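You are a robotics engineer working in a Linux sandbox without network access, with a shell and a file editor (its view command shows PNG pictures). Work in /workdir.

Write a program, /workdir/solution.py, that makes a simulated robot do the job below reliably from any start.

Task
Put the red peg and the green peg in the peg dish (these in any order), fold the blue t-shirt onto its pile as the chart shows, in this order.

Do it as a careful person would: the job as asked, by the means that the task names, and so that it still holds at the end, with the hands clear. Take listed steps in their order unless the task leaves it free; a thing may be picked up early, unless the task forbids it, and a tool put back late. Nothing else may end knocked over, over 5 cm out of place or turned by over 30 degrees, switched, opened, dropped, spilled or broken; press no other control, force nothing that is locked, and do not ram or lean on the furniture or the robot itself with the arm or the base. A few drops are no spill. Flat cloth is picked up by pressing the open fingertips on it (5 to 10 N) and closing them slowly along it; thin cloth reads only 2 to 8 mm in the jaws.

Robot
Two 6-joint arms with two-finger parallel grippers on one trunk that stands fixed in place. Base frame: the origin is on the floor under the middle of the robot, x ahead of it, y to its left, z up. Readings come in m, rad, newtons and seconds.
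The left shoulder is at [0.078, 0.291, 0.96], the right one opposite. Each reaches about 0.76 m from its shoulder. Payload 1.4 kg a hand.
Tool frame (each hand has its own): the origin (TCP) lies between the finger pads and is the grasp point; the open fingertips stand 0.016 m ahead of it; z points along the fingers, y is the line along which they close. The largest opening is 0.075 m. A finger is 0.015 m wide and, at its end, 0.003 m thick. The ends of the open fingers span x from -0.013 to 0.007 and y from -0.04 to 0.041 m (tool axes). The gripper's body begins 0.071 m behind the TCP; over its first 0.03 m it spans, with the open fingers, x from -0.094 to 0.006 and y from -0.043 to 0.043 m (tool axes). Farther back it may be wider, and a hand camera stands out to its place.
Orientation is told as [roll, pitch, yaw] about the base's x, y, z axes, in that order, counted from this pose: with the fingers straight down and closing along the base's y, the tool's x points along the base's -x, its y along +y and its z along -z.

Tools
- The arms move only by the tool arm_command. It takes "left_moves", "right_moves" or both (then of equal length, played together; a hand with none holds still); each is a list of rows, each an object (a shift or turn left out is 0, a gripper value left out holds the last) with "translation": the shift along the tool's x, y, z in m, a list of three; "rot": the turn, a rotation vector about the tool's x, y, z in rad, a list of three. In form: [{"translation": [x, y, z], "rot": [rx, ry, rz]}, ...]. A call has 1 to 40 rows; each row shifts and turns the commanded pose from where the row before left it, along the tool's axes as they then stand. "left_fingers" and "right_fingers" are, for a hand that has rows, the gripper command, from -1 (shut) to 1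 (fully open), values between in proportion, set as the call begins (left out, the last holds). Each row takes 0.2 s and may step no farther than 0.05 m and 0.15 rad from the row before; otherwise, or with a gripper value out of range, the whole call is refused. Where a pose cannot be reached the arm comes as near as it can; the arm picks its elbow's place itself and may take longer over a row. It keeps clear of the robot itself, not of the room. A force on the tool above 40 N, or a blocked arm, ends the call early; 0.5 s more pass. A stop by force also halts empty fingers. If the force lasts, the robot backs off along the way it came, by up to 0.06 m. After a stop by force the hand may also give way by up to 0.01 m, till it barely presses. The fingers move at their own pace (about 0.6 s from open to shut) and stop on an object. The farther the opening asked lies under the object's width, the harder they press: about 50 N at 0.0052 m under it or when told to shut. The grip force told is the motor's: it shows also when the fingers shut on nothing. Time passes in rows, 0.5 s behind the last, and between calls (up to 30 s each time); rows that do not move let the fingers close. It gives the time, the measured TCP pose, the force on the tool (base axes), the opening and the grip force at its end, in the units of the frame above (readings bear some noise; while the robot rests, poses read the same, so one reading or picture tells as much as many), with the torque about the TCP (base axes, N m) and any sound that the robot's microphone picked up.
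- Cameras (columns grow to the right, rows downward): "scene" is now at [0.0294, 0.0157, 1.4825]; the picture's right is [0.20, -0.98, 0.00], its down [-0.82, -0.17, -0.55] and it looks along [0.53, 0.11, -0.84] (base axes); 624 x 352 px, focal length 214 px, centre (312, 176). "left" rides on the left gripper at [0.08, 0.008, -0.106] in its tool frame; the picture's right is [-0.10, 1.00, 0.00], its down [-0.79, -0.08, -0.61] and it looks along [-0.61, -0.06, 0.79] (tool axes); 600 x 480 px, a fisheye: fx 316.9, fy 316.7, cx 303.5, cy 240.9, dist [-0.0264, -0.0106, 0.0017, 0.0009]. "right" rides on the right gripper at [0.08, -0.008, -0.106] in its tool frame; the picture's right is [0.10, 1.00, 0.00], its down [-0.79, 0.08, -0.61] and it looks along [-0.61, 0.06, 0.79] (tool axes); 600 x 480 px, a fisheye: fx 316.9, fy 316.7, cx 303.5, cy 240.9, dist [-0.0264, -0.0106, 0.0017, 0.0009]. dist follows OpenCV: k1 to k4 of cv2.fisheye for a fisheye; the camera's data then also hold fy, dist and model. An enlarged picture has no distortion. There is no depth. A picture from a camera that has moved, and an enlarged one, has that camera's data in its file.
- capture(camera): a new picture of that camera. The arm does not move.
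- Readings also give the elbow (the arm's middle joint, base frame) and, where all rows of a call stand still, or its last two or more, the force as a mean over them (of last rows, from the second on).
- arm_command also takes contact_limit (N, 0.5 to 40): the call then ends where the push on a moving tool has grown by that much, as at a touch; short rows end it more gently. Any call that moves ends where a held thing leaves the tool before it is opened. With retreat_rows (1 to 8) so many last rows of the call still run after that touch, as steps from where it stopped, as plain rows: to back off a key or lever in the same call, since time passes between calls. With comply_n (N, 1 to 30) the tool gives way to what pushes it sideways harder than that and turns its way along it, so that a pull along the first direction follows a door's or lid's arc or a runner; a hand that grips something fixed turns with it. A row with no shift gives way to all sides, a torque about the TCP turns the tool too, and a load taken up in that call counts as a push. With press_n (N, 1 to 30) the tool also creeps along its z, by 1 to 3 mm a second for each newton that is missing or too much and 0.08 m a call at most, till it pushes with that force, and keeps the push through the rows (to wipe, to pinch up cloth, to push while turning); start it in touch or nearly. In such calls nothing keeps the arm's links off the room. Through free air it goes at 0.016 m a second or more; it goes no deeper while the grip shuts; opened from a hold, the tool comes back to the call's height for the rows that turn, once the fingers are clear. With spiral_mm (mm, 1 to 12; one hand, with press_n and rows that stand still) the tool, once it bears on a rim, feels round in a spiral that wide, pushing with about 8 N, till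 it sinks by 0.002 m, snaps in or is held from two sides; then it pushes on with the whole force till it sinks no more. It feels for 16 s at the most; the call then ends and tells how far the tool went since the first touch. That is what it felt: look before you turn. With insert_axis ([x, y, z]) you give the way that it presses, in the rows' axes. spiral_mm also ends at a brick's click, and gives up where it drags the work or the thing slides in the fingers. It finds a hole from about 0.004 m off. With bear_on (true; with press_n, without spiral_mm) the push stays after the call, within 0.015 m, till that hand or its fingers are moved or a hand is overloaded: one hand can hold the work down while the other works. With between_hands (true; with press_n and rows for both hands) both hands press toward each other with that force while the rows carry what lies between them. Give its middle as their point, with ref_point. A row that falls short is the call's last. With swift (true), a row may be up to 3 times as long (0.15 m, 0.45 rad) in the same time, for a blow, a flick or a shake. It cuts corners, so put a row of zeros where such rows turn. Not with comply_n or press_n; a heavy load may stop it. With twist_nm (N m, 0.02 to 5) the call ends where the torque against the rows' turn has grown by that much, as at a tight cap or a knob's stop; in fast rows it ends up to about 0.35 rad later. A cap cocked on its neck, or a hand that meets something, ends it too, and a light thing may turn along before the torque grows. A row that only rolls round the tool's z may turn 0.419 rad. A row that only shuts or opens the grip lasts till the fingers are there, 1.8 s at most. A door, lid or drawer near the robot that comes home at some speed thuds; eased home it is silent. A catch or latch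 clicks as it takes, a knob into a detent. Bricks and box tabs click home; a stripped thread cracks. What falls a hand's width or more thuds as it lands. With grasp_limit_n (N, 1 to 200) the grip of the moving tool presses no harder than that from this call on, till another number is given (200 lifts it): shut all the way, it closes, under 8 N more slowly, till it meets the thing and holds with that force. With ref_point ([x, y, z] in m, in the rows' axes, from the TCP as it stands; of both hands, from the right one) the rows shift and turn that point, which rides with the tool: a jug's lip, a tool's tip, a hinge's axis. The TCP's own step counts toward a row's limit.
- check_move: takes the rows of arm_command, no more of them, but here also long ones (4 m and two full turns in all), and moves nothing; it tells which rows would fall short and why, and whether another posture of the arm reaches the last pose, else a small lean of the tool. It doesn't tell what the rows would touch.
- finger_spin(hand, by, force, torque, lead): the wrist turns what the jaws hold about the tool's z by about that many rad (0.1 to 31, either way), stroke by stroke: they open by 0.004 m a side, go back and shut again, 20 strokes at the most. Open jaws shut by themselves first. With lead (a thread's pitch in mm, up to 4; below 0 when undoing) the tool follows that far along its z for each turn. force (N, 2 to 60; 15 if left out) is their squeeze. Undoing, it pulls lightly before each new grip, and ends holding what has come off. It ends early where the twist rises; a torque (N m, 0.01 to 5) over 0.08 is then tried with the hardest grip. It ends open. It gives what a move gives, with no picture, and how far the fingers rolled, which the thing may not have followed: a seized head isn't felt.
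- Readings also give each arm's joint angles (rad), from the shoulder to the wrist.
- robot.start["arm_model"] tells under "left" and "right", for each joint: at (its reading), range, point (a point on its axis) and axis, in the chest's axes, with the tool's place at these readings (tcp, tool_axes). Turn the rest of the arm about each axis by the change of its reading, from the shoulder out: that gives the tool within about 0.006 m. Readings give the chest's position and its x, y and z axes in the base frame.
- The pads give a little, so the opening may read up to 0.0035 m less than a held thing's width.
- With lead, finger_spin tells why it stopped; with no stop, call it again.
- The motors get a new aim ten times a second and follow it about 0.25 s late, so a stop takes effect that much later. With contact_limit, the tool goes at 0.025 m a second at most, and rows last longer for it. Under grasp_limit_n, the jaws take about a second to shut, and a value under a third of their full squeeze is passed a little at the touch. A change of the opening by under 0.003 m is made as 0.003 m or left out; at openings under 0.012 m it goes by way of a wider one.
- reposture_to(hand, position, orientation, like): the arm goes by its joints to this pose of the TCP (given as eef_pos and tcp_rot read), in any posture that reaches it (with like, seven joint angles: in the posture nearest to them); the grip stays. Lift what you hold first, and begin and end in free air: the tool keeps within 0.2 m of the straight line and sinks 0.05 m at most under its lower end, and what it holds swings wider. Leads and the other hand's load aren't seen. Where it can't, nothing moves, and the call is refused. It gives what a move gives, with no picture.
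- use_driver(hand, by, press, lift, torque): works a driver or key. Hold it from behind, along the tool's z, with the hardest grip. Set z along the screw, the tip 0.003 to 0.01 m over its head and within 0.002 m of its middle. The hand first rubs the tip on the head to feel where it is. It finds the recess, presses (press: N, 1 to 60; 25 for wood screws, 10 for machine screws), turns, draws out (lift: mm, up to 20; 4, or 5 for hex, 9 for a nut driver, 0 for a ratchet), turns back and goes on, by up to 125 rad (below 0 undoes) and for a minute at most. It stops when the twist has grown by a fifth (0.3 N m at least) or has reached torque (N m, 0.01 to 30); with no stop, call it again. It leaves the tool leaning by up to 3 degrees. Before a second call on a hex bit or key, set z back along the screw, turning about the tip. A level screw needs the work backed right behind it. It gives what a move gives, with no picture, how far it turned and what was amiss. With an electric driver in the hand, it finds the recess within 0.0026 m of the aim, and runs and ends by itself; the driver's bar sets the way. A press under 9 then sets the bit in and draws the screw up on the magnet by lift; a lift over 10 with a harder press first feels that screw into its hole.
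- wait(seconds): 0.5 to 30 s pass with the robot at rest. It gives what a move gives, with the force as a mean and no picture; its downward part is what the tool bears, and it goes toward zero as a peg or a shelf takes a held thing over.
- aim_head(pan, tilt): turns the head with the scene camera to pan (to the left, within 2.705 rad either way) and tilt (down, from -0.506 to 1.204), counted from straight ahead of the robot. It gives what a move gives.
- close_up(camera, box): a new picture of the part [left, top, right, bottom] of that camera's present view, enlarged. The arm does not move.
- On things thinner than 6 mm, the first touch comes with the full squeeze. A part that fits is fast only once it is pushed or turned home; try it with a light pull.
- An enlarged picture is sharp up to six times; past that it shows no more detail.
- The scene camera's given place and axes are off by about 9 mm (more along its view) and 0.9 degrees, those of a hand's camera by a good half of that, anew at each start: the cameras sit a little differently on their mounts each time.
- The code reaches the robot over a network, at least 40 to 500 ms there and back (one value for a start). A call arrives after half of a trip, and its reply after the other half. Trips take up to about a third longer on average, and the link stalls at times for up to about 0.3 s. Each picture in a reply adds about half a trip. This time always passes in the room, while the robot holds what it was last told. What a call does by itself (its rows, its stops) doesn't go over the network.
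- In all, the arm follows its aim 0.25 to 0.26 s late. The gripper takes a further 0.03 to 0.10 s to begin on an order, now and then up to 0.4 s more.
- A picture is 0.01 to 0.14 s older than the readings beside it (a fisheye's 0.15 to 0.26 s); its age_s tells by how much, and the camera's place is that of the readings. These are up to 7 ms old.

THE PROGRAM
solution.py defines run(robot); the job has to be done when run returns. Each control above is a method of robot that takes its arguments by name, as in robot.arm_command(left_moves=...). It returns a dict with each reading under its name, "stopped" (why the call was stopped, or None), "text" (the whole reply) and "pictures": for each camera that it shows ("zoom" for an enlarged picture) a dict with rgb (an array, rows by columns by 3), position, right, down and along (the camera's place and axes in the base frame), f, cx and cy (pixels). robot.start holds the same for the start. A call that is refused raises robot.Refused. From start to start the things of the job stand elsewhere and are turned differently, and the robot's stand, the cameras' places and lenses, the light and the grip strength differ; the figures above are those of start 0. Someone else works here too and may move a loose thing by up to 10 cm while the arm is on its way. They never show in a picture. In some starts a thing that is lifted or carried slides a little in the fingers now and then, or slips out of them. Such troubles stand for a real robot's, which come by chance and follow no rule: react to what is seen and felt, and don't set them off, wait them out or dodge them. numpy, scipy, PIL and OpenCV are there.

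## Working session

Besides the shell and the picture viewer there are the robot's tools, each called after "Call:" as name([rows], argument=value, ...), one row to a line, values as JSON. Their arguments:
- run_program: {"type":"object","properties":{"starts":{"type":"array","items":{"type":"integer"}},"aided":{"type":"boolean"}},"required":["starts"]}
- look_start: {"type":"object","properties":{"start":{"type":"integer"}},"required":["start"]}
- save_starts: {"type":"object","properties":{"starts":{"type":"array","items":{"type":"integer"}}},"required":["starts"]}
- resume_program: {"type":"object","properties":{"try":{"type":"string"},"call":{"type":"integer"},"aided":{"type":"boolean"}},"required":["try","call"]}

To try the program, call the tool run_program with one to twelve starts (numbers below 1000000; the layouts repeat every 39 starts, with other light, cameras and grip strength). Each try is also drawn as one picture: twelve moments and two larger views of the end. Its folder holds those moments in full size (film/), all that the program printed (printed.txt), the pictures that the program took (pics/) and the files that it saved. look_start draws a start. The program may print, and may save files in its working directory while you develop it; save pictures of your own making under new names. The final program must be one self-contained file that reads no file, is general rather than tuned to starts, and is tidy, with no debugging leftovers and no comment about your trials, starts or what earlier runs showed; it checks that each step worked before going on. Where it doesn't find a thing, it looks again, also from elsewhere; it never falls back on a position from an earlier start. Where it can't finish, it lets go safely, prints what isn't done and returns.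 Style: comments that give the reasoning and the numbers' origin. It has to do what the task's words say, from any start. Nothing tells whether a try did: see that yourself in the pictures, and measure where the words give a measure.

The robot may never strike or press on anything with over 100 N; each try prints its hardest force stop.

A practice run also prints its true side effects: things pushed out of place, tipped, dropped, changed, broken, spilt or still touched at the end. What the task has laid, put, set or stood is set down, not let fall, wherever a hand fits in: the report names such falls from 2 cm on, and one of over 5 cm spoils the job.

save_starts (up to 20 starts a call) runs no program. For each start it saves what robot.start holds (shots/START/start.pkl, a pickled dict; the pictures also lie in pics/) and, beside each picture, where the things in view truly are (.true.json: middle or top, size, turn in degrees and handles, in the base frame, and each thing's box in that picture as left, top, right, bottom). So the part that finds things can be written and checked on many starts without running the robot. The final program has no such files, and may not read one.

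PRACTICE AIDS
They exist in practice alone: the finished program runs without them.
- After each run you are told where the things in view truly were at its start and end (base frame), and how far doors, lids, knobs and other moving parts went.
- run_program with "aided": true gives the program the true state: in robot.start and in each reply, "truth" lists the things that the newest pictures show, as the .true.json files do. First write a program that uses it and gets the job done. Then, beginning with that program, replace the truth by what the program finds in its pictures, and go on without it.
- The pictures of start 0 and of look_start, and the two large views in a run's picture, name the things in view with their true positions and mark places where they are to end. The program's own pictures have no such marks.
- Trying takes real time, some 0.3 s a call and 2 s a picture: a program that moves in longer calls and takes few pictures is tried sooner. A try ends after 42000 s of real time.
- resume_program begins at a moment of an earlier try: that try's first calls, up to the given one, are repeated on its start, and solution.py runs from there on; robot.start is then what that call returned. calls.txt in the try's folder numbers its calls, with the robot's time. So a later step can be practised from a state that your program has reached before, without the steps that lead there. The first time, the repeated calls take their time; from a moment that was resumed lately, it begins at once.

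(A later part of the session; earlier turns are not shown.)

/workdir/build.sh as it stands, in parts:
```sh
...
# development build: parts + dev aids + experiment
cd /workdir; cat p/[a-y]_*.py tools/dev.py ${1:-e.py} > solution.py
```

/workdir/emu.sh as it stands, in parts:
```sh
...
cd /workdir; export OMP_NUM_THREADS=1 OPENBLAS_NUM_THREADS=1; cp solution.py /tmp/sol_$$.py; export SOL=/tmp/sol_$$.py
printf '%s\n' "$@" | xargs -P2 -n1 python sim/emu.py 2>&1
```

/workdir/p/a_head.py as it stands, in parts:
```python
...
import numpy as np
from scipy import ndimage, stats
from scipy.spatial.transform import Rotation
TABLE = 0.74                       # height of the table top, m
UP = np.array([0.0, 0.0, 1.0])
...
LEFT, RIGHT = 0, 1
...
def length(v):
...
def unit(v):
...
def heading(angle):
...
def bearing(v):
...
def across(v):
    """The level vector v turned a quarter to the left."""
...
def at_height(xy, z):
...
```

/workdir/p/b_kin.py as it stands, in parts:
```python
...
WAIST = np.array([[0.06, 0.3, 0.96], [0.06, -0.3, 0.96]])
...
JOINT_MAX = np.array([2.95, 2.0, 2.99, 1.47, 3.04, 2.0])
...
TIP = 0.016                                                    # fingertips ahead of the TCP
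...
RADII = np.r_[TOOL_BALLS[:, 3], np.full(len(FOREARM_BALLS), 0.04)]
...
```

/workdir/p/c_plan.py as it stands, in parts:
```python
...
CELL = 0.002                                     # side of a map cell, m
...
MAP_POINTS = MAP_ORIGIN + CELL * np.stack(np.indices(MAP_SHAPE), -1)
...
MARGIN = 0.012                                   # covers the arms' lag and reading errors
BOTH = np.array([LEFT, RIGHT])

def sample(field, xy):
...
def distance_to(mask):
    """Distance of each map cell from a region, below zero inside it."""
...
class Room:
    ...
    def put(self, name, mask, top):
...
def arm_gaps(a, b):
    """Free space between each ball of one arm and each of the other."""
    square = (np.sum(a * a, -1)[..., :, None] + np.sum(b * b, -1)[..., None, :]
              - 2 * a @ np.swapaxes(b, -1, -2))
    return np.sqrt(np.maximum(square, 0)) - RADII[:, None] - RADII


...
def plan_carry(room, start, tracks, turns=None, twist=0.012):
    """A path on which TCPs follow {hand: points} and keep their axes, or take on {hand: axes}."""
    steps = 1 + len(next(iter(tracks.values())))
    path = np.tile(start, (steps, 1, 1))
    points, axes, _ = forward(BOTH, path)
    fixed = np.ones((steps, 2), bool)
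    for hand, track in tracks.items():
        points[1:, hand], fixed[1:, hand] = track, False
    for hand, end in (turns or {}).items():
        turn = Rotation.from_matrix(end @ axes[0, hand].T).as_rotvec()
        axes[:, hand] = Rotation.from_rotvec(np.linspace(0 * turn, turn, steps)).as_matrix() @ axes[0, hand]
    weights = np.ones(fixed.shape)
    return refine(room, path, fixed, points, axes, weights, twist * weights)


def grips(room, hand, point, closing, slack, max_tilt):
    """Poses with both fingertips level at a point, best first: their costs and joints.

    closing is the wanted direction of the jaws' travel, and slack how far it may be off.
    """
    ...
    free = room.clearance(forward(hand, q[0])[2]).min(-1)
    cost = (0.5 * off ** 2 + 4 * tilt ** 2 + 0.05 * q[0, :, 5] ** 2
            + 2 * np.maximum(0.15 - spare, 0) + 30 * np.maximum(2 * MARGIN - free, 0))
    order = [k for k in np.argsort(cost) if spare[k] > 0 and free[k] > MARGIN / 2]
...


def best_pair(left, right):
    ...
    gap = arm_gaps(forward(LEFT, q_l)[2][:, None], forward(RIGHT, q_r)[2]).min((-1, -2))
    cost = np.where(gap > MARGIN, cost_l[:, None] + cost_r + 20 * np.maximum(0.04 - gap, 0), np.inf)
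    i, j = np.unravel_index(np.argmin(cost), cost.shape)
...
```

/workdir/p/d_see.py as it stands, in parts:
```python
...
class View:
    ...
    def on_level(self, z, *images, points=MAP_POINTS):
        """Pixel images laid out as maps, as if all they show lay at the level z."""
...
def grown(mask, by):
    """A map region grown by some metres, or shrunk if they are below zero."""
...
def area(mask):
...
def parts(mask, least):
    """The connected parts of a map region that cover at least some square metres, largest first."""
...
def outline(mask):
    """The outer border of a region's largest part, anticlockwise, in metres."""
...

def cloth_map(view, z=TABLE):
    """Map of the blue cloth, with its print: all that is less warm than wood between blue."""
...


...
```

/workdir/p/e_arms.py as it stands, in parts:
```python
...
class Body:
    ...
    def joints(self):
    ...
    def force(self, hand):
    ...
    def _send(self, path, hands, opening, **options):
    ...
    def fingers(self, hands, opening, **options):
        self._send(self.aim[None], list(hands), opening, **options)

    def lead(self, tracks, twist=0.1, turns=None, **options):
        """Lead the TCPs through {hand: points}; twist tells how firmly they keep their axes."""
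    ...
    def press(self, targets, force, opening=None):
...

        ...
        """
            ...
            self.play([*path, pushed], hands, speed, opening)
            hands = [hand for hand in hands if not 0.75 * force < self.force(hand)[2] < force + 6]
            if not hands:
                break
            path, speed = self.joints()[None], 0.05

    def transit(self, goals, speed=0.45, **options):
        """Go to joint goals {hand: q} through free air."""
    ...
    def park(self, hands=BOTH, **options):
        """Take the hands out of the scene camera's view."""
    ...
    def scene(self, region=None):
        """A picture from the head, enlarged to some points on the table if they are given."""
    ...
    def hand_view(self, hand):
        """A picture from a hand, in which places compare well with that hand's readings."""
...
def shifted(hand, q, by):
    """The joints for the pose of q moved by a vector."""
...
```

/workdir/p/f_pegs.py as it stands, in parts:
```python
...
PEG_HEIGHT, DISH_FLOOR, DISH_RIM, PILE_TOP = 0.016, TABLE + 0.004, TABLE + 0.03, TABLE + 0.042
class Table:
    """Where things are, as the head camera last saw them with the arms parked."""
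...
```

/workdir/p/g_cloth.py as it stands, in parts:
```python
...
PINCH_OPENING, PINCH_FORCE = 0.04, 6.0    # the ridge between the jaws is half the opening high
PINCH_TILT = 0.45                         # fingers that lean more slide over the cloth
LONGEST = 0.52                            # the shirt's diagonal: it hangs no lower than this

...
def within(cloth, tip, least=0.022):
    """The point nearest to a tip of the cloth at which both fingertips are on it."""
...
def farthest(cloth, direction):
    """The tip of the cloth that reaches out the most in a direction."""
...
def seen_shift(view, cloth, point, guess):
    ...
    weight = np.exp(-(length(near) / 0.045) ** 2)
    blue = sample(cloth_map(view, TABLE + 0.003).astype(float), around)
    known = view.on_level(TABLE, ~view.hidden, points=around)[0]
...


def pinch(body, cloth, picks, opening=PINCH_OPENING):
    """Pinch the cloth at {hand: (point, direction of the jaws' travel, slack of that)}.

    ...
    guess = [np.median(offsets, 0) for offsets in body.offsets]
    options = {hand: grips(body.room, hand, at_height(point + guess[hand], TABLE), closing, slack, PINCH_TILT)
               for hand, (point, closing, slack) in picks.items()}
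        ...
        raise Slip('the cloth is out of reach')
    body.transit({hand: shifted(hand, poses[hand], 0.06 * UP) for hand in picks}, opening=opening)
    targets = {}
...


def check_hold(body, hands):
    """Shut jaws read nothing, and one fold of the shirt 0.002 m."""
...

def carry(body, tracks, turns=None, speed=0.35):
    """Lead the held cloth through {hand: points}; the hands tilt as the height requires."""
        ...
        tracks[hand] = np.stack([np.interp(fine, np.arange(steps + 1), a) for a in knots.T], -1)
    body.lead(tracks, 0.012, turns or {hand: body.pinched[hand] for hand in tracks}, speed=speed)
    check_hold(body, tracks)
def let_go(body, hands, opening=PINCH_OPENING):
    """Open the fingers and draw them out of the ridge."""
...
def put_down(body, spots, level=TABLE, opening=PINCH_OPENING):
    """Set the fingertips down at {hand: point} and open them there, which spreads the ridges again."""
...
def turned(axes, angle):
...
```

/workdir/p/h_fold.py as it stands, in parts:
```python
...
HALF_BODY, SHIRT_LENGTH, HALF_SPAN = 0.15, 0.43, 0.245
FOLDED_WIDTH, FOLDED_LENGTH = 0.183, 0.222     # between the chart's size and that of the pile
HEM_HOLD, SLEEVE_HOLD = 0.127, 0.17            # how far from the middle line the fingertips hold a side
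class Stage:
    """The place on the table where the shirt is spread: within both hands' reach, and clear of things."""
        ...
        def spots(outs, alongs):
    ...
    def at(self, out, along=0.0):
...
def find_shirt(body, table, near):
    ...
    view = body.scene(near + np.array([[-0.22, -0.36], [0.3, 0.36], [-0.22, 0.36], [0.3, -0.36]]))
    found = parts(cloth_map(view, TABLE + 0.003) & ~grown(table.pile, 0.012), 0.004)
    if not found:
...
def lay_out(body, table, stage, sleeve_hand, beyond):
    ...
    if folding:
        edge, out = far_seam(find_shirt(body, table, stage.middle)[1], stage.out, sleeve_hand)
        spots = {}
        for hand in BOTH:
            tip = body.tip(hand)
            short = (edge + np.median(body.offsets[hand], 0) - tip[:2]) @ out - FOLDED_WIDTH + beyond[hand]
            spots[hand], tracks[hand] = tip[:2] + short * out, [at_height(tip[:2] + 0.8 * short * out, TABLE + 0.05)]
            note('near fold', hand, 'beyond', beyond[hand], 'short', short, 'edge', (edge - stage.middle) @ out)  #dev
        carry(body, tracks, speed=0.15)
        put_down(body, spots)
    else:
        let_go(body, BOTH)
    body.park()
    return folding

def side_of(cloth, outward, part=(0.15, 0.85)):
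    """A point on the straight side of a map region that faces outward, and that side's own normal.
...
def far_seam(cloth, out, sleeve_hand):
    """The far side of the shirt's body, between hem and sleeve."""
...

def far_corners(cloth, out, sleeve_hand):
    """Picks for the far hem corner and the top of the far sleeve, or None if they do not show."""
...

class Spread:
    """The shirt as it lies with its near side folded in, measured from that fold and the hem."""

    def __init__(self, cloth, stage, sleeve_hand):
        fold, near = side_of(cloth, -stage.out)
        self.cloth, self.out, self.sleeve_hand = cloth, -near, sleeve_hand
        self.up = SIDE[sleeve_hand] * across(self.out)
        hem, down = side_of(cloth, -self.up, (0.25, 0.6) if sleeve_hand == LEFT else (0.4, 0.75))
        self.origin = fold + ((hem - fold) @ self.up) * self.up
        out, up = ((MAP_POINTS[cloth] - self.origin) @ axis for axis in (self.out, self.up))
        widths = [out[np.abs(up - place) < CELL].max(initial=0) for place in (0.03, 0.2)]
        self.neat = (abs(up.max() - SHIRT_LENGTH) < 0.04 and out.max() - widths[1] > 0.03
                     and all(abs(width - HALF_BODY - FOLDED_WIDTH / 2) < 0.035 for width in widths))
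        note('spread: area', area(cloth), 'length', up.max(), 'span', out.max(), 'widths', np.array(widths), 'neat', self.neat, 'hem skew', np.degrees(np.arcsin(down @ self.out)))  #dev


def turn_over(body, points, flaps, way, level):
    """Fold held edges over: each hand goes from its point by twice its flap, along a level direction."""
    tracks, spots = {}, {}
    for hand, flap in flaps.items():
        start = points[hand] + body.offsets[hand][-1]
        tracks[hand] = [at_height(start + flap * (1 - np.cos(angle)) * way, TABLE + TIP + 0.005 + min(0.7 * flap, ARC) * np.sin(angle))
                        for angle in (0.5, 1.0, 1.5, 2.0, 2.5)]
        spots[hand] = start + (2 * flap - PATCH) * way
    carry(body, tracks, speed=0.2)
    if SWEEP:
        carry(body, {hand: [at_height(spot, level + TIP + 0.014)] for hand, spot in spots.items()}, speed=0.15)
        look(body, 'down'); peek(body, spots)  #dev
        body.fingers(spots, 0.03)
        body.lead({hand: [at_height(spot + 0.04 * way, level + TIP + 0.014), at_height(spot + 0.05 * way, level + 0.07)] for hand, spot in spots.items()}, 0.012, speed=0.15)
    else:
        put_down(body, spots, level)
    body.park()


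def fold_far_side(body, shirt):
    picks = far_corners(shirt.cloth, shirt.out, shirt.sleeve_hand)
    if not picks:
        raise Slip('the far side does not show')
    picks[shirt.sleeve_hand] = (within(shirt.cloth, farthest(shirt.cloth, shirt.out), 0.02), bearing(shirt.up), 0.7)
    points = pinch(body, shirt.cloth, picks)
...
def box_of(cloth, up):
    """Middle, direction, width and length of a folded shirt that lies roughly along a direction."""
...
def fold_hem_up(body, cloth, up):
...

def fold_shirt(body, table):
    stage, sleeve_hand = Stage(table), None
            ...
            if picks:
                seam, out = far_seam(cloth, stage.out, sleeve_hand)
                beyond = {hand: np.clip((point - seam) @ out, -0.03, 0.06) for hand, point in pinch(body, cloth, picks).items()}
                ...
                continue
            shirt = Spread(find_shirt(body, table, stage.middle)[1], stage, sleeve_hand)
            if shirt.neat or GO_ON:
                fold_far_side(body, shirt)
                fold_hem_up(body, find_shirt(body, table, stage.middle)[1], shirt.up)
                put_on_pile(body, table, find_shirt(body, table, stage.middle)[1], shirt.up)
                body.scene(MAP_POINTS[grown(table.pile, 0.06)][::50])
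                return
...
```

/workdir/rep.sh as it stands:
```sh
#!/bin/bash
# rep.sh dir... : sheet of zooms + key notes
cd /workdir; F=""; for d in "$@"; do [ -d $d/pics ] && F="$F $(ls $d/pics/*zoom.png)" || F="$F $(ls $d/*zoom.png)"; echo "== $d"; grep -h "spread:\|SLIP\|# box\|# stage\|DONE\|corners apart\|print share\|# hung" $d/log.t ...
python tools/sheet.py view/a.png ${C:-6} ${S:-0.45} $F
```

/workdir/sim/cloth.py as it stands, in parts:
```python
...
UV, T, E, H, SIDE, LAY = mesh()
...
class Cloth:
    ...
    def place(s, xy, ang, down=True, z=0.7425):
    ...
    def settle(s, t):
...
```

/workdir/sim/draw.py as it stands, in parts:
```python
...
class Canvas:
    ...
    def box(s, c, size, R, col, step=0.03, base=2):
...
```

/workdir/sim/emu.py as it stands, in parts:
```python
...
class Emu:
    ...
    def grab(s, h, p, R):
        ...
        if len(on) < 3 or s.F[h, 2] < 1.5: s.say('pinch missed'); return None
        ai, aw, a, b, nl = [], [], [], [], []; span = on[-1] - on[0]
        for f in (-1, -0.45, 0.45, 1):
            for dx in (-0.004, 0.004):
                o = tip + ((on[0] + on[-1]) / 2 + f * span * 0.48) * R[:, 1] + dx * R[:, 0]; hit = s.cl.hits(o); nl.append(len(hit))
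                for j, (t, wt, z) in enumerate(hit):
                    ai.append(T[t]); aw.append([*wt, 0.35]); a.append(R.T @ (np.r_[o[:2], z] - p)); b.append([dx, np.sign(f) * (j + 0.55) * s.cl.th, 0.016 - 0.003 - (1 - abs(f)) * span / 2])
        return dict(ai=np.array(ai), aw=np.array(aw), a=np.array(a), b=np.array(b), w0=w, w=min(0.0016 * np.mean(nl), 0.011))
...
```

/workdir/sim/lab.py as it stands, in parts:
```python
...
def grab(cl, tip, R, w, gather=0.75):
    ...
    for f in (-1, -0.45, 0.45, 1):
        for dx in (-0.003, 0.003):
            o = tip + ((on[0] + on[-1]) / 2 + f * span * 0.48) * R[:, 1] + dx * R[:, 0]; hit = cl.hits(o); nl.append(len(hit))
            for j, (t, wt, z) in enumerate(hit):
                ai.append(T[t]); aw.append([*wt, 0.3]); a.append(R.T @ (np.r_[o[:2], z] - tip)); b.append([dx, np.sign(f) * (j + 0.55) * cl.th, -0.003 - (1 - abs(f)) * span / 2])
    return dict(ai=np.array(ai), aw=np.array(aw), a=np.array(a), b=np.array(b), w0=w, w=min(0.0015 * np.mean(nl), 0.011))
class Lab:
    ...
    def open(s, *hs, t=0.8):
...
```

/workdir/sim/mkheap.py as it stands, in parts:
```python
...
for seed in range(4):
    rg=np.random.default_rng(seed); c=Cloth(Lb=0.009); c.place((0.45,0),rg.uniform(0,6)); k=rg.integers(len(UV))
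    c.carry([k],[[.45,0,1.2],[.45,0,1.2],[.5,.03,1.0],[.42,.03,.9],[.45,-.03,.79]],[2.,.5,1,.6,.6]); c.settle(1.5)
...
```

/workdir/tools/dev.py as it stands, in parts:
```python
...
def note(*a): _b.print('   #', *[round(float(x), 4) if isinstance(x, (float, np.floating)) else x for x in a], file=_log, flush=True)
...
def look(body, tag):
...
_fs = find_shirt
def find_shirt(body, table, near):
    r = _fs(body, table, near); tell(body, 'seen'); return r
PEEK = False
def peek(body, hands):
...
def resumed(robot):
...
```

View /workdir/view/a.png

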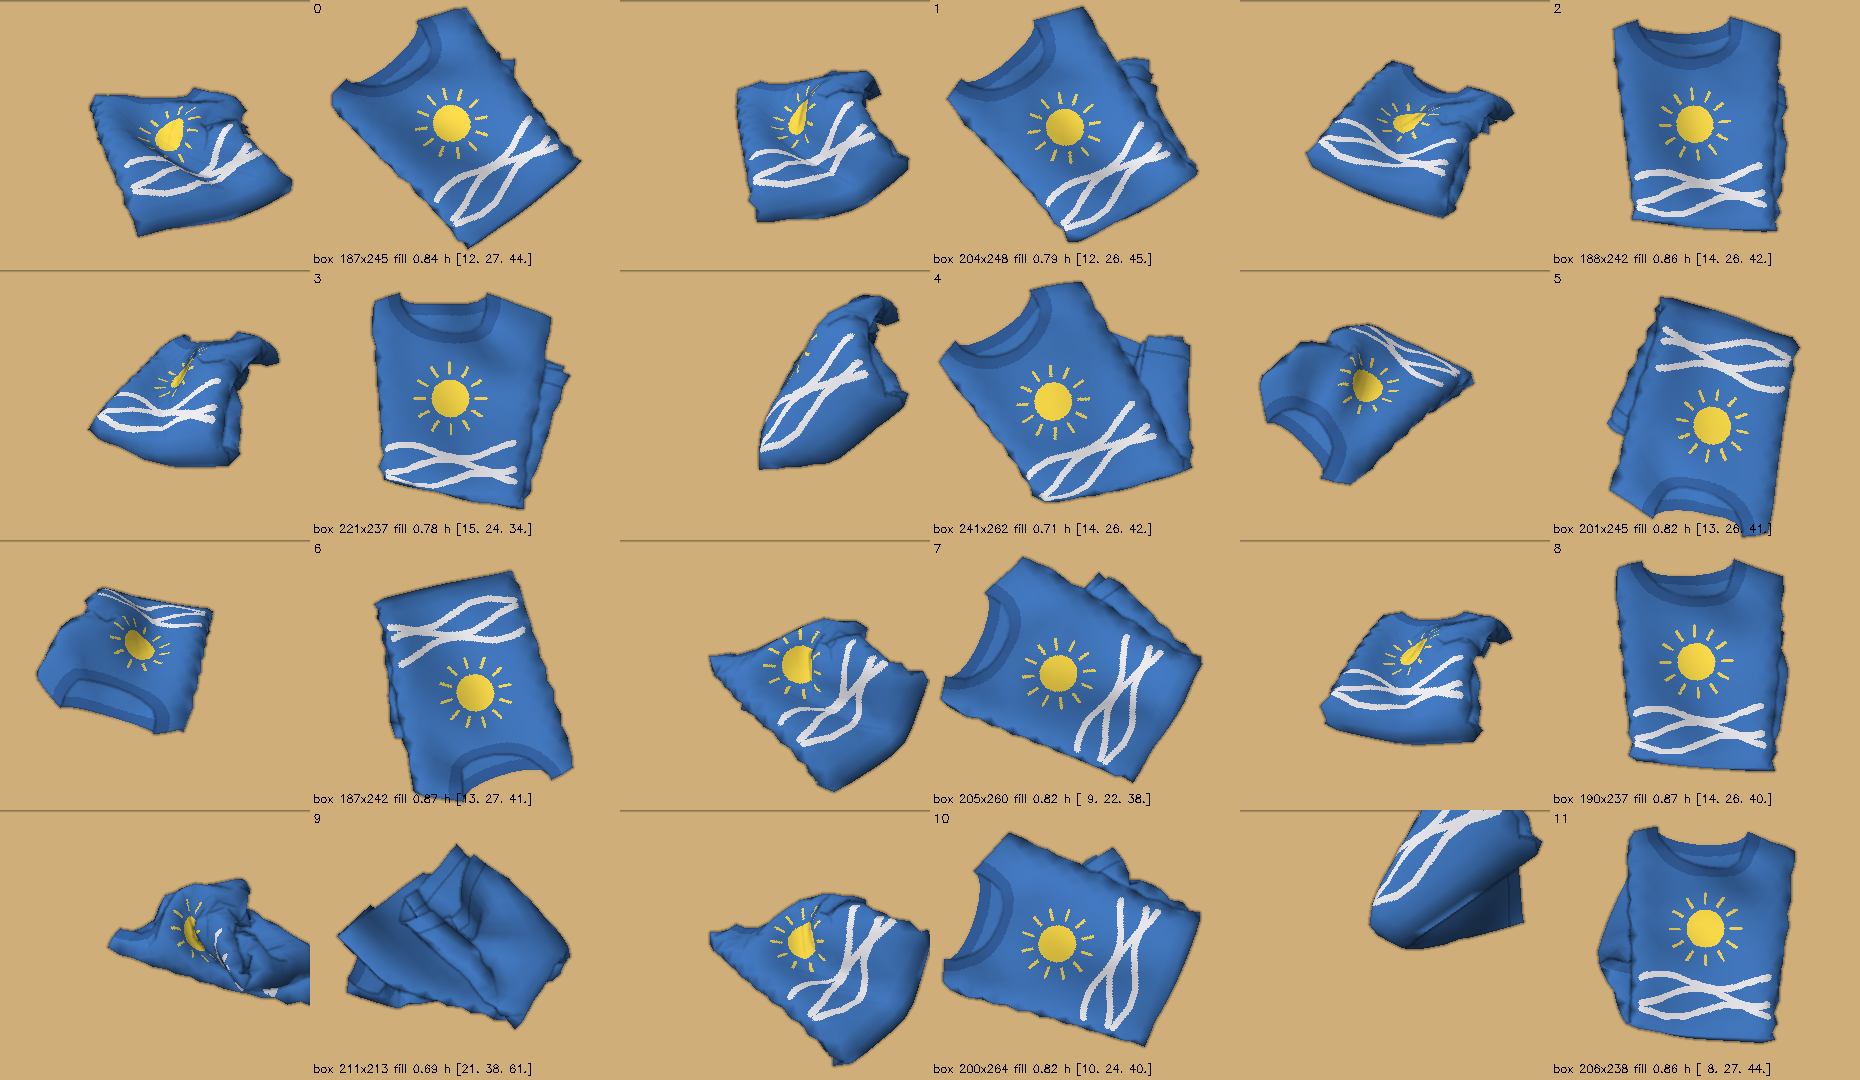

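```bash
cd /workdir; python - <<'E'
def sub(f,*pairs):
    s=open(f).read()
    for a,b in pairs:
        assert a in s,(f,a); s=s.replace(a,b)
    open(f,'w').write(s)
sub('p/c_plan.py',
("BOTH = np.array","ARM_GAP = 0.05                                   # the robot refuses to bring its arms nearer than this\nBOTH = np.array"),
("return np.sqrt(np.maximum(square, 0)) - RADII[:, None] - RADII","return np.sqrt(np.maximum(square, 0)) - RADII[:, None] - RADII - ARM_GAP"),
("def grips(room, hand, point, closing, slack, max_tilt):","def grips(room, hand, point, closing, slack, max_tilt, spin=0.0):"),
("closing is the wanted direction of the jaws' travel, and slack how far it may be off.","closing is the wanted direction of the jaws' travel, and slack how far it may be off;\n    spin is how far the last joint will have to turn afterwards."),
("    cost = (0.5 * off ** 2 + 4 * tilt ** 2 + 0.05 * q[0, :, 5] ** 2\n","    roll = np.maximum(np.abs(q[0, :, 5]), np.abs(q[0, :, 5] + spin))\n    cost = (0.5 * off ** 2 + 4 * tilt ** 2 + 0.05 * roll ** 2 + 3 * np.maximum(roll - JOINT_MAX[5], 0)\n"),
("cost = np.where(gap > MARGIN, cost_l[:, None] + cost_r + 20 * np.maximum(0.04 - gap, 0), np.inf)","cost = np.where(gap > 0, cost_l[:, None] + cost_r + 20 * np.maximum(0.03 - gap, 0), np.inf)"))
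sub('p/e_arms.py',
("        self._send(self.aim[None], list(hands), opening, **options)","""        \"\"\"Open or shut the jaws. Rows that creep by a hair take less time than one that stands still.\"\"\"
        self._send(self.aim + 0.0004 * np.array([1, -1, 0])[:, None, None], list(hands), opening, **options)"""),
("""            hands = [hand for hand in hands if not 0.75 * force < self.force(hand)[2] < force + 6]
            if not hands:
                break
            path, speed = self.joints()[None], 0.05""","""            hands = [hand for hand in hands if not 0.75 * force < self.force(hand)[2] < force + 6]
            if not hands:
                break
            path, speed = self.joints()[None], 0.05"""))
sub('p/d_see.py',
("def cloth_map(view, z=TABLE):",'''def box_of(mask, up):
    """Middle, direction, width and length of a boxy region that lies within 0.35 rad of a direction.

    The outermost 2 % at each side do not count, so that a small tip does not move the box.
    """
    ups = heading(bearing(up) + np.linspace(-0.35, 0.35, 71))
    axes = np.stack([across(ups), ups], 1)
    low, high = np.percentile(axes @ MAP_POINTS[mask].T, [2, 98], axis=-1)
    best = np.argmin(ndimage.uniform_filter1d(np.prod(high - low, -1), 7))
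    return (low + high)[best] / 2 @ axes[best], ups[best], *(high - low)[best] / 0.96


def straight_side(mask, outward, allowed=None):
    """A point on the longest straight piece of a region's border that faces about outward,
    that piece's own normal, and its length."""
    border = outline(mask)
    normals = -across(unit(np.roll(border, -5, 0) - np.roll(border, 5, 0)))
    border = border[(normals @ outward > 0.85) & (True if allowed is None else sample(allowed, border) > 0)]
    if len(border) < 10:
        return MAP_POINTS[mask].mean(0), outward, 0.0
    reach = heading(bearing(outward) + np.linspace(-0.3, 0.3, 41)) @ border.T
    on_line = (np.abs(reach[:, ::3, None] - reach[:, None]) < 0.004).reshape(-1, len(border))
    points = border[on_line[np.argmax(on_line.sum(1))]]
    normal = np.linalg.eigh(np.cov(points.T))[1][:, 0]
    normal *= np.sign(normal @ outward)
    return points.mean(0) + CELL / 2 * normal, normal, len(points) * CELL


def cloth_map(view, z=TABLE):'''))
sub('p/a_head.py',("from scipy import ndimage, stats","from scipy import ndimage"))
sub('p/g_cloth.py',
("def pinch(body, cloth, picks, opening=PINCH_OPENING):","def pinch(body, cloth, picks, opening=PINCH_OPENING, level=TABLE, spin=0.0):"),
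("grips(body.room, hand, at_height(point + guess[hand], TABLE), closing, slack, PINCH_TILT)","grips(body.room, hand, at_height(point + guess[hand], level), closing, slack, PINCH_TILT, spin)"),
("body.transit({hand: shifted(hand, poses[hand], 0.06 * UP) for hand in picks}, opening=opening)","body.transit({hand: shifted(hand, poses[hand], HOVER * UP) for hand in picks}, opening=opening)"),
("cloth_map(view, TABLE + 0.003).astype(float), around)","cloth_map(view, TABLE + cloth.height).astype(float), around)") if 0 else ("LONGEST =","HOVER = 0.07                              # fingertips pass over any fold at this height\nLONGEST ="))
s=open('p/h_fold.py').read()
a=s.index("def side_of(cloth"); b=s.index("def far_corners"); s=s[:a]+s[b:]
a=s.index("class Spread:"); b=s.index("def fold_shirt")
s=s[:a]+'''class Spread:
    """The shirt as it lies with its near side folded in, measured from that fold and the hem."""

    def __init__(self, cloth, stage, sleeve_hand):
        fold, near, straight = straight_side(cloth, -stage.out)
        self.cloth, self.out, self.sleeve_hand = cloth, -near, sleeve_hand
        self.up = SIDE[sleeve_hand] * across(self.out)
        hem, down, _ = straight_side(cloth, -self.up)
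        self.origin = fold + ((hem - fold) @ self.up) * self.up
        out, up = ((MAP_POINTS[cloth] - self.origin) @ axis for axis in (self.out, self.up))
        widths = [out[np.abs(up - place) < CELL].max(initial=0) for place in (0.03, 0.2)]
        self.neat = (abs(up.max() - SHIRT_LENGTH) < 0.04 and out.max() - widths[1] > 0.03
                     and all(abs(width - HALF_BODY - FOLDED_WIDTH / 2) < 0.035 for width in widths))
        note('spread: area', area(cloth), 'length', up.max(), 'span', out.max(), 'widths', np.array(widths), 'straight', straight, 'neat', self.neat, 'hem skew', np.degrees(np.arcsin(down @ self.out)))  #dev


def turn_over(body, starts, ends, height, level, lean=0.0):
    """Fold held edges over, from {hand: point} to {hand: point}, in a flat arc of some height."""
    tracks, turns = {}, {}
    for hand in starts:
        start, way = starts[hand] + body.offsets[hand][-1], ends[hand] - starts[hand]
        rise = min(height, 0.35 * length(way))
        turn = Rotation.from_rotvec(lean * at_height(across(unit(way)), 0.0)).as_matrix()
        turns[hand] = turn @ body.pinched[hand]
        tracks[hand] = [at_height(start + share * way, TABLE + low * (level - TABLE) + high * rise + 0.005) - TIP * turns[hand][:, 2]
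                        for share, low, high in ((0.04, 0, 0.5), (0.16, 0, 0.9), (0.4, 0, 1), (0.7, 0.3, 0.95), (0.92, 0.7, 0.5), (1, 1, 0))]
    carry(body, tracks, turns, speed=0.2, twist=0.03)
    look(body, 'down'); peek(body, starts)  #dev
    let_go(body, starts)
    body.park()


def fold_far_side(body, shirt):
    corner = farthest(shirt.cloth, unit(shirt.out - shirt.up))
    tip = farthest(shirt.cloth, shirt.out)
    picks = {1 - shirt.sleeve_hand: (corner + 0.022 * shirt.up - HEM_INSET * shirt.out, bearing(shirt.out) + HEM_CLOSING, 0.4),
             shirt.sleeve_hand: (within(shirt.cloth, tip, 0.02), bearing(shirt.up), 0.7)}
    points, ends = pinch(body, shirt.cloth, picks), {}
    for hand, point in points.items():
        flap = (point - shirt.origin) @ shirt.out - FOLDED_WIDTH
        ends[hand] = point - (2 * flap - LOOP[int(hand == shirt.sleeve_hand)]) * shirt.out
        note('far flap', hand, flap)  #dev
    turn_over(body, points, ends, 0.1, TABLE + 0.012, FLAP_LEAN)


def fold_in_half(body, cloth, up):
    """Bring the shoulders down to the hem, which leaves the collar on top. Returns the way it then points."""
    middle, up, wide, long = box_of(cloth, up)
    note('strip', wide, long, [np.ptp((MAP_POINTS[cloth] - middle)[np.abs((MAP_POINTS[cloth] - middle) @ up - a) < CELL] @ across(up)).round(3) for a in (-0.18, -0.09, 0, 0.09, 0.17)])  #dev
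    neck = farthest(cloth & (np.abs((MAP_POINTS - middle) @ across(up)) < 0.006), up)
    pick = middle + ((neck - middle) @ up - NECK_INSET) * up
    hand = int(np.argmin([max(length(point - WAIST[hand, :2]) - spare for point, spare in ((pick, 0), (middle - long / 2 * up, 0.06))) for hand in BOTH]))
    points = pinch(body, cloth, {hand: (pick, bearing(up), 0.25)}, NECK_OPENING)
    turn_over(body, points, {hand: points[hand] - ((points[hand] - middle) @ up + long / 2 - NECK_END) * up}, 0.075, TABLE + 0.03, NECK_LEAN)
    return -up


def find_print(view, z, region):
    """Where the sun of a face-up shirt is, and the direction from the waves under it to the collar."""
    yellow, blue, light = view.on_level(z, view.yellow, view.blue, view.light)
    suns = parts(grown(yellow & region & cloth_map(view, z), -0.006), 0.0004)
    if not suns:
        return None
    sun = MAP_POINTS[suns[0]].mean(0)
    white = ~blue & ~yellow & (light > np.log(110)) & (np.abs(length(MAP_POINTS - sun) - 0.07) < 0.022)
    waves = MAP_POINTS[white & grown(cloth_map(view, z), -0.006)]
    return (sun, unit(sun - waves.mean(0))) if len(waves) > 30 else None


# A folded shirt that is drawn by the middle of a side follows like a trailer with its axle this far behind.
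TOW_BAR = 0.15


def tow_path(table, start, start_way, end, end_way):
    """Places and directions of a grip that tows the shirt to the pile, on a cubic curve of its axle."""
    first, last = (a.reshape(-1, 1, 1) for a in np.meshgrid(*[np.geomspace(0.008, 0.4, 12)] * 2))
    t = (0.5 - 0.5 * np.cos(np.linspace(0, np.pi, 160)))[:, None]
    a, d = start - TOW_BAR * start_way, end - TOW_BAR * end_way
    b, c = a + first * start_way, d - last * end_way
    axle = (1 - t) ** 3 * a + 3 * t * (1 - t) * ((1 - t) * b + t * c) + t ** 3 * d
    way = unit((1 - t) ** 2 * (b - a) + 2 * t * (1 - t) * (c - b) + t ** 2 * (d - c))
    grip, middle, turning = axle + TOW_BAR * way, axle + TOW_BAR / 2 * way, length(np.diff(way, axis=1))
    to_pile = sample(distance_to(table.pile), middle)
    faults = np.max([length(grip - WAIST[RIGHT, :2]) - max(0.55, length(end - WAIST[RIGHT, :2])), 0.26 - grip[..., 0],
                     0.06 - sample(table.depth, middle),
                     0.14 - sample(distance_to(table.dish | table.chart), middle)], 0)
    cost = (np.sum(turning * (1 + 2 * (to_pile[:, 1:] < 0.11)), 1) + 30 * np.maximum(faults, 0).max(1)
            + 100 * np.maximum(faults, 0).mean(1))
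    best = np.argmin(cost)
    travel = np.r_[0, np.cumsum(length(np.diff(grip[best], axis=0)))]
    keep = np.searchsorted(travel, np.linspace(0, travel[-1] - 1e-9, int(travel[-1] / 0.03) + 2))
    note('tow cost', cost[best], 'fault', faults[best].max(), 'travel', travel[-1], 'tangents', first[best, 0, 0], last[best, 0, 0])  #dev
    return grip[best, keep], np.unwrap(bearing(way[best]))[keep]


def tow(body, hand, points, angles, heights):
    """Draw the held shirt along, turning the hand with it."""
    axes = np.array([turned(body.pinched[hand], angle - angles[0]) for angle in angles])
    body.lead({hand: at_height(points, heights) - TIP * axes[..., 2]}, 0.03, {hand: axes}, speed=0.15)
    check_hold(body, [hand])


def put_on_pile(body, table, up):
    """Draw the folded shirt by its right side up onto the pile."""
    around = grown(table.pile, 0.04)
    view = body.scene(MAP_POINTS[around][::50])
    sun, collar = find_print(view, PILE_TOP - 0.003, around)
    collar = box_of(cloth_map(view, PILE_TOP - 0.012) & around, collar)[1]
    near = body.last_seen
    for _ in range(4):
        cloth = find_shirt(body, table, near, 0.015)[1]
        middle, up, wide, long = box_of(cloth, up)
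        note('package', middle, np.degrees(bearing(up)), wide, long, 'fill', area(cloth) / wide / long)  #dev
        start = middle - (wide / 2 - SIDE_INSET) * across(up)
        end = sun + 0.008 * collar - (wide / 2 - SIDE_INSET - SIDE_SHORT) * across(collar)
        points, angles = tow_path(table, start, -across(up), end, -across(collar))
        reach = length(points[:, None] - WAIST[:, :2])
        hand = RIGHT if reach[0, RIGHT] < max(0.54, reach[0, LEFT]) else LEFT
        if hand == LEFT:
            stop = np.argmax((reach[:, LEFT] > 0.56) | (reach[:, RIGHT] < 0.47) | (sample(distance_to(table.pile), points) < 0.06))
            points, angles = points[:stop + 1], angles[:stop + 1]
        spin = SIDE[hand] * (angles[-1] - angles[0] - np.diff(bearing(points[[0, -1]] - WAIST[hand, :2]))[0])
        shift = np.zeros(2)
        if hand == RIGHT:
            # The hand looks at the pile from where it will let go, since its error changes with the posture.
            pose = grips(body.room, hand, at_height(end, PILE_TOP + 0.08), angles[-1], 0.0, 0.7, -spin)[1][0]
            body.transit({hand: pose}, opening=SIDE_OPENING)
            seen = find_print(body.hand_view(hand), PILE_TOP - 0.003, around)
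            shift = seen[0] - sun if seen else np.median(body.offsets[hand], 0)
            note('pile shift', shift, 'sun', sun, np.degrees(bearing(collar)))  #dev
        pinch(body, cloth, {hand: (start, angles[0], 0.2)}, SIDE_OPENING, spin=spin)
        to_pile = sample(distance_to(table.pile), points)
        heights = np.interp(np.minimum.accumulate(to_pile), [0.01, 0.1], [PILE_TOP + TOW_HIGH, TABLE + 0.03])
        heights[-2:] = np.array([0.028, 0.012]) + (PILE_TOP if hand == RIGHT else TABLE)
        points = points + np.linspace(body.offsets[hand][-1], shift if hand == RIGHT else body.offsets[hand][-1], len(points))
        body.room.blocks.pop('pile')
        split = int(np.argmax(to_pile < 0.0)) if hand == RIGHT else 0  #dev
        if split:  #dev
            tow(body, hand, points[:split], angles[:split], heights[:split]); look(body, 'towing'); body.pinched[hand] = turned(body.pinched[hand], angles[split] - angles[0])  #dev
        tow(body, hand, points[split:], angles[split:], heights[split:])
        look(body, 'towed'); peek(body, [hand])  #dev
        let_go(body, [hand], SIDE_OPENING)
        body.room.put('pile', table.pile, PILE_TOP + 0.03 * (hand == RIGHT))
        body.park()
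        if hand == RIGHT:
            return
        up, near = heading(angles[-1] + np.pi / 2), points[-1]


'''+s[b:]
s=s.replace('''def find_shirt(body, table, near):''','''def find_shirt(body, table, near, height=0.003):''').replace("parts(cloth_map(view, TABLE + 0.003) & ~grown(table.pile, 0.012), 0.004)","parts(cloth_map(view, TABLE + height) & ~grown(table.pile, 0.012), 0.004)")
s=s.replace("""        edge, out = far_seam(find_shirt(body, table, stage.middle)[1], stage.out, sleeve_hand)
""","""        edge, out, seen = straight_side(find_shirt(body, table, stage.middle)[1], stage.out,
                                        (MAP_POINTS - stage.middle) @ stage.out > 0.07)
        note('far seam', (edge - stage.middle) @ stage.out, np.degrees(bearing(out) - bearing(stage.out)), 'seen', seen)  #dev
        if seen < 0.05:
            edge, out = stage.at(0.137), stage.out
""")
s=s.replace("""            short = (edge + np.median(body.offsets[hand], 0) - tip[:2]) @ out - FOLDED_WIDTH + beyond[hand]
""","""            short = ((edge + np.median(body.offsets[hand], 0) - tip[:2]) @ out - FOLDED_WIDTH + beyond[hand]
                     - NEAR_LOOP[int(hand == sleeve_hand)])
""")
s=s.replace("""        put_down(body, spots)
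    else:
        let_go(body, BOTH)
""","""        carry(body, {hand: [at_height(spot, TABLE + TIP + 0.012)] for hand, spot in spots.items()}, speed=0.15)
        look(body, 'down')  #dev
    let_go(body, BOTH)
""")
s=s.replace("seam, out = far_seam(cloth, stage.out, sleeve_hand)","seam, out, _ = straight_side(cloth, stage.out)")
s=s.replace("""                fold_hem_up(body, find_shirt(body, table, stage.middle)[1], shirt.up)
                put_on_pile(body, table, find_shirt(body, table, stage.middle)[1], shirt.up)
""","""                up = fold_in_half(body, find_shirt(body, table, stage.middle, 0.01)[1], shirt.up)
                body.last_seen = stage.middle
                put_on_pile(body, table, up)
""").replace("shirt = Spread(find_shirt(body, table, stage.middle)[1]","shirt = Spread(find_shirt(body, table, stage.middle, 0.005)[1]")
s=s.replace("FOLDED_WIDTH, FOLDED_LENGTH = 0.183, 0.222","FOLDED_WIDTH, FOLDED_LENGTH = 0.178, 0.222")
open('p/h_fold.py','w').write(s)
sub('p/g_cloth.py',("def carry(body, tracks, turns=None, speed=0.35):","def carry(body, tracks, turns=None, speed=0.35, twist=0.012):"),("body.lead(tracks, 0.012, turns or","body.lead(tracks, twist, turns or"))
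sub('p/c_plan.py',("""        turn = Rotation.from_matrix(end @ axes[0, hand].T).as_rotvec()
        axes[:, hand] = Rotation.from_rotvec(np.linspace(0 * turn, turn, steps)).as_matrix() @ axes[0, hand]
""","""        if end.ndim == 2:
            turn = Rotation.from_matrix(end @ axes[0, hand].T).as_rotvec()
            end = Rotation.from_rotvec(np.linspace(0 * turn, turn, steps)[1:]).as_matrix() @ axes[0, hand]
        axes[1:, hand] = end
"""))
sub('tools/dev.py',("def find_shirt(body, table, near):\n    r = _fs(body, table, near)","def find_shirt(body, table, *a):\n    r = _fs(body, table, *a)"))
sub('sim/emu.py',("span = on[-1] - on[0]\n","span = (on[-1] - on[0]) * 0.75\n"),("aw.append([*wt, 0.35])","aw.append([*wt, 0.3])"),("for dx in (-0.004, 0.004)","for dx in (-0.003, 0.003)"))
E
cat > e.py <<'E'
ROUNDS, GO_ON, PEEK, CAP = 1, True, True, 120
HEM_INSET, HEM_CLOSING, LOOP, NEAR_LOOP, FLAP_LEAN = 0.015, 0.0, (0.015, 0.035), (0.015, 0.025), 0.0
NECK_INSET, NECK_OPENING, NECK_END, NECK_LEAN = 0.02, 0.04, 0.03, 0.6
SIDE_INSET, SIDE_SHORT, SIDE_OPENING, TOW_HIGH = 0.02, 0.01, 0.04, 0.04
KNOWN = RIGHT
def main(robot):
    body = resumed(robot); table = Table(body)
    if "EMU" in globals():
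        st = Stage(table); EMU.cl.place(st.at(-0.02), bearing(SIDE[KNOWN] * st.along), False); EMU.cl.settle(0.2)
    fold_shirt(body, table); note('ALL DONE')
E
cd sim; sed -i 's/Cloth(Lb=0.009)/Cloth()/' mkheap.py; python mkheap.py; cp heap0.npy heap.npy; cd ..; rm view/a.png; ./build.sh; TB=900 ./emu.sh 19 2; C=6 S=0.5 ./rep.sh /tmp/emu/19 /tmp/emu/2; grep -h "far seam\|near fold\|far flap\|strip\|package\|tow cost\|pile shift" /tmp/emu/19/log.txt
```

```text
[0.21983835 0.22766204 0.08552307] 0
[0.23875019 0.28138008 0.05547982] 0
[0.21413958 0.24161288 0.10564828] 0
[0.25807816 0.2797201  0.0576874 ] 0
2 t=51 awake 22 calls 55 real 14 [(15.3, 'overstretched')] pegs [219, 497] Traceback (most recent call last):
  File "solution.py", line 1309, in run
    try: main(Spy(robot))
         ~~~~^^^^^^^^^^^^
  File "solution.py", line 1336, in main
    fold_shirt(body, table); note('ALL DONE')
    ~~~~~~~~~~^^^^^^^^^^^^^
  File "solution.py", line 1280, in fold_shirt
    raise Trouble('the shirt is not folded')
Trouble: the shirt is not folded


19 t=89 awake 34 calls 88 real 25 [(14.3, 'overstretched'), (80.6, 'pinch missed')] pegs [149, 552] Traceback (most recent call last):
  File "solution.py", line 1309, in run
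    try: main(Spy(robot))
         ~~~~^^^^^^^^^^^^
  File "solution.py", line 1336, in main
    fold_shirt(body, table); note('ALL DONE')
    ~~~~~~~~~~^^^^^^^^^^^^^
  File "solution.py", line 1280, in fold_shirt
    raise Trouble('the shirt is not folded')
Trouble: the shirt is not folded


== /tmp/emu/19
stage [0.38 0.  ] -0.0 cost 0.0243|stage [0.38 0.  ] -0.0 cost 0.0243|corners apart 0.31 area 0.1246|print share 0.011|spread: area 0.069 length 0.4202 span 0.2632 widths [0.12  0.204] straight 0.322 neat False hem skew 6.93|SLIP the cloth is not in the fingers|

== /tmp/emu/2
stage [0.38 0.  ] -0.0 cost 0.0243|stage [0.38 0.  ] -0.0 cost 0.0243|corners apart 0.313 area 0.1262|print share 0.0086|spread: area 0.1062 length 0.4229 span 0.3837 widths [0.227 0.324] straight 0.172 neat False hem skew -14.5243|SLIP the shirt is not where it was laid|

   # far seam -0.0343 0.0 seen 0.0
   # near fold 0 beyond 0.06 short 0.1095 edge 0.137
   # near fold 1 beyond 0.06 short 0.1064 edge 0.137
   # far flap 0 -0.0614
   # far flap 1 0.0563
   # strip 0.2469 0.3932 [np.float64(0.105), np.float64(0.164), np.float64(0.163), np.float64(0.261), np.float64(0.207)]
   # package [0.45  0.152] 51.0732 0.1939 0.2033 fill 0.8963
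   # tow cost 4.9697 fault 0.0546 travel 0.7465 tangents 0.008 0.008
   # package [0.463 0.084] 33.1172 0.2666 0.2133 fill 0.7685
   # tow cost 2.3599 fault -0.0021 travel 0.5708 tangents 0.1964 0.008
   # pile shift [0.006 0.002] sun [ 0.462 -0.414] -31.7044
```

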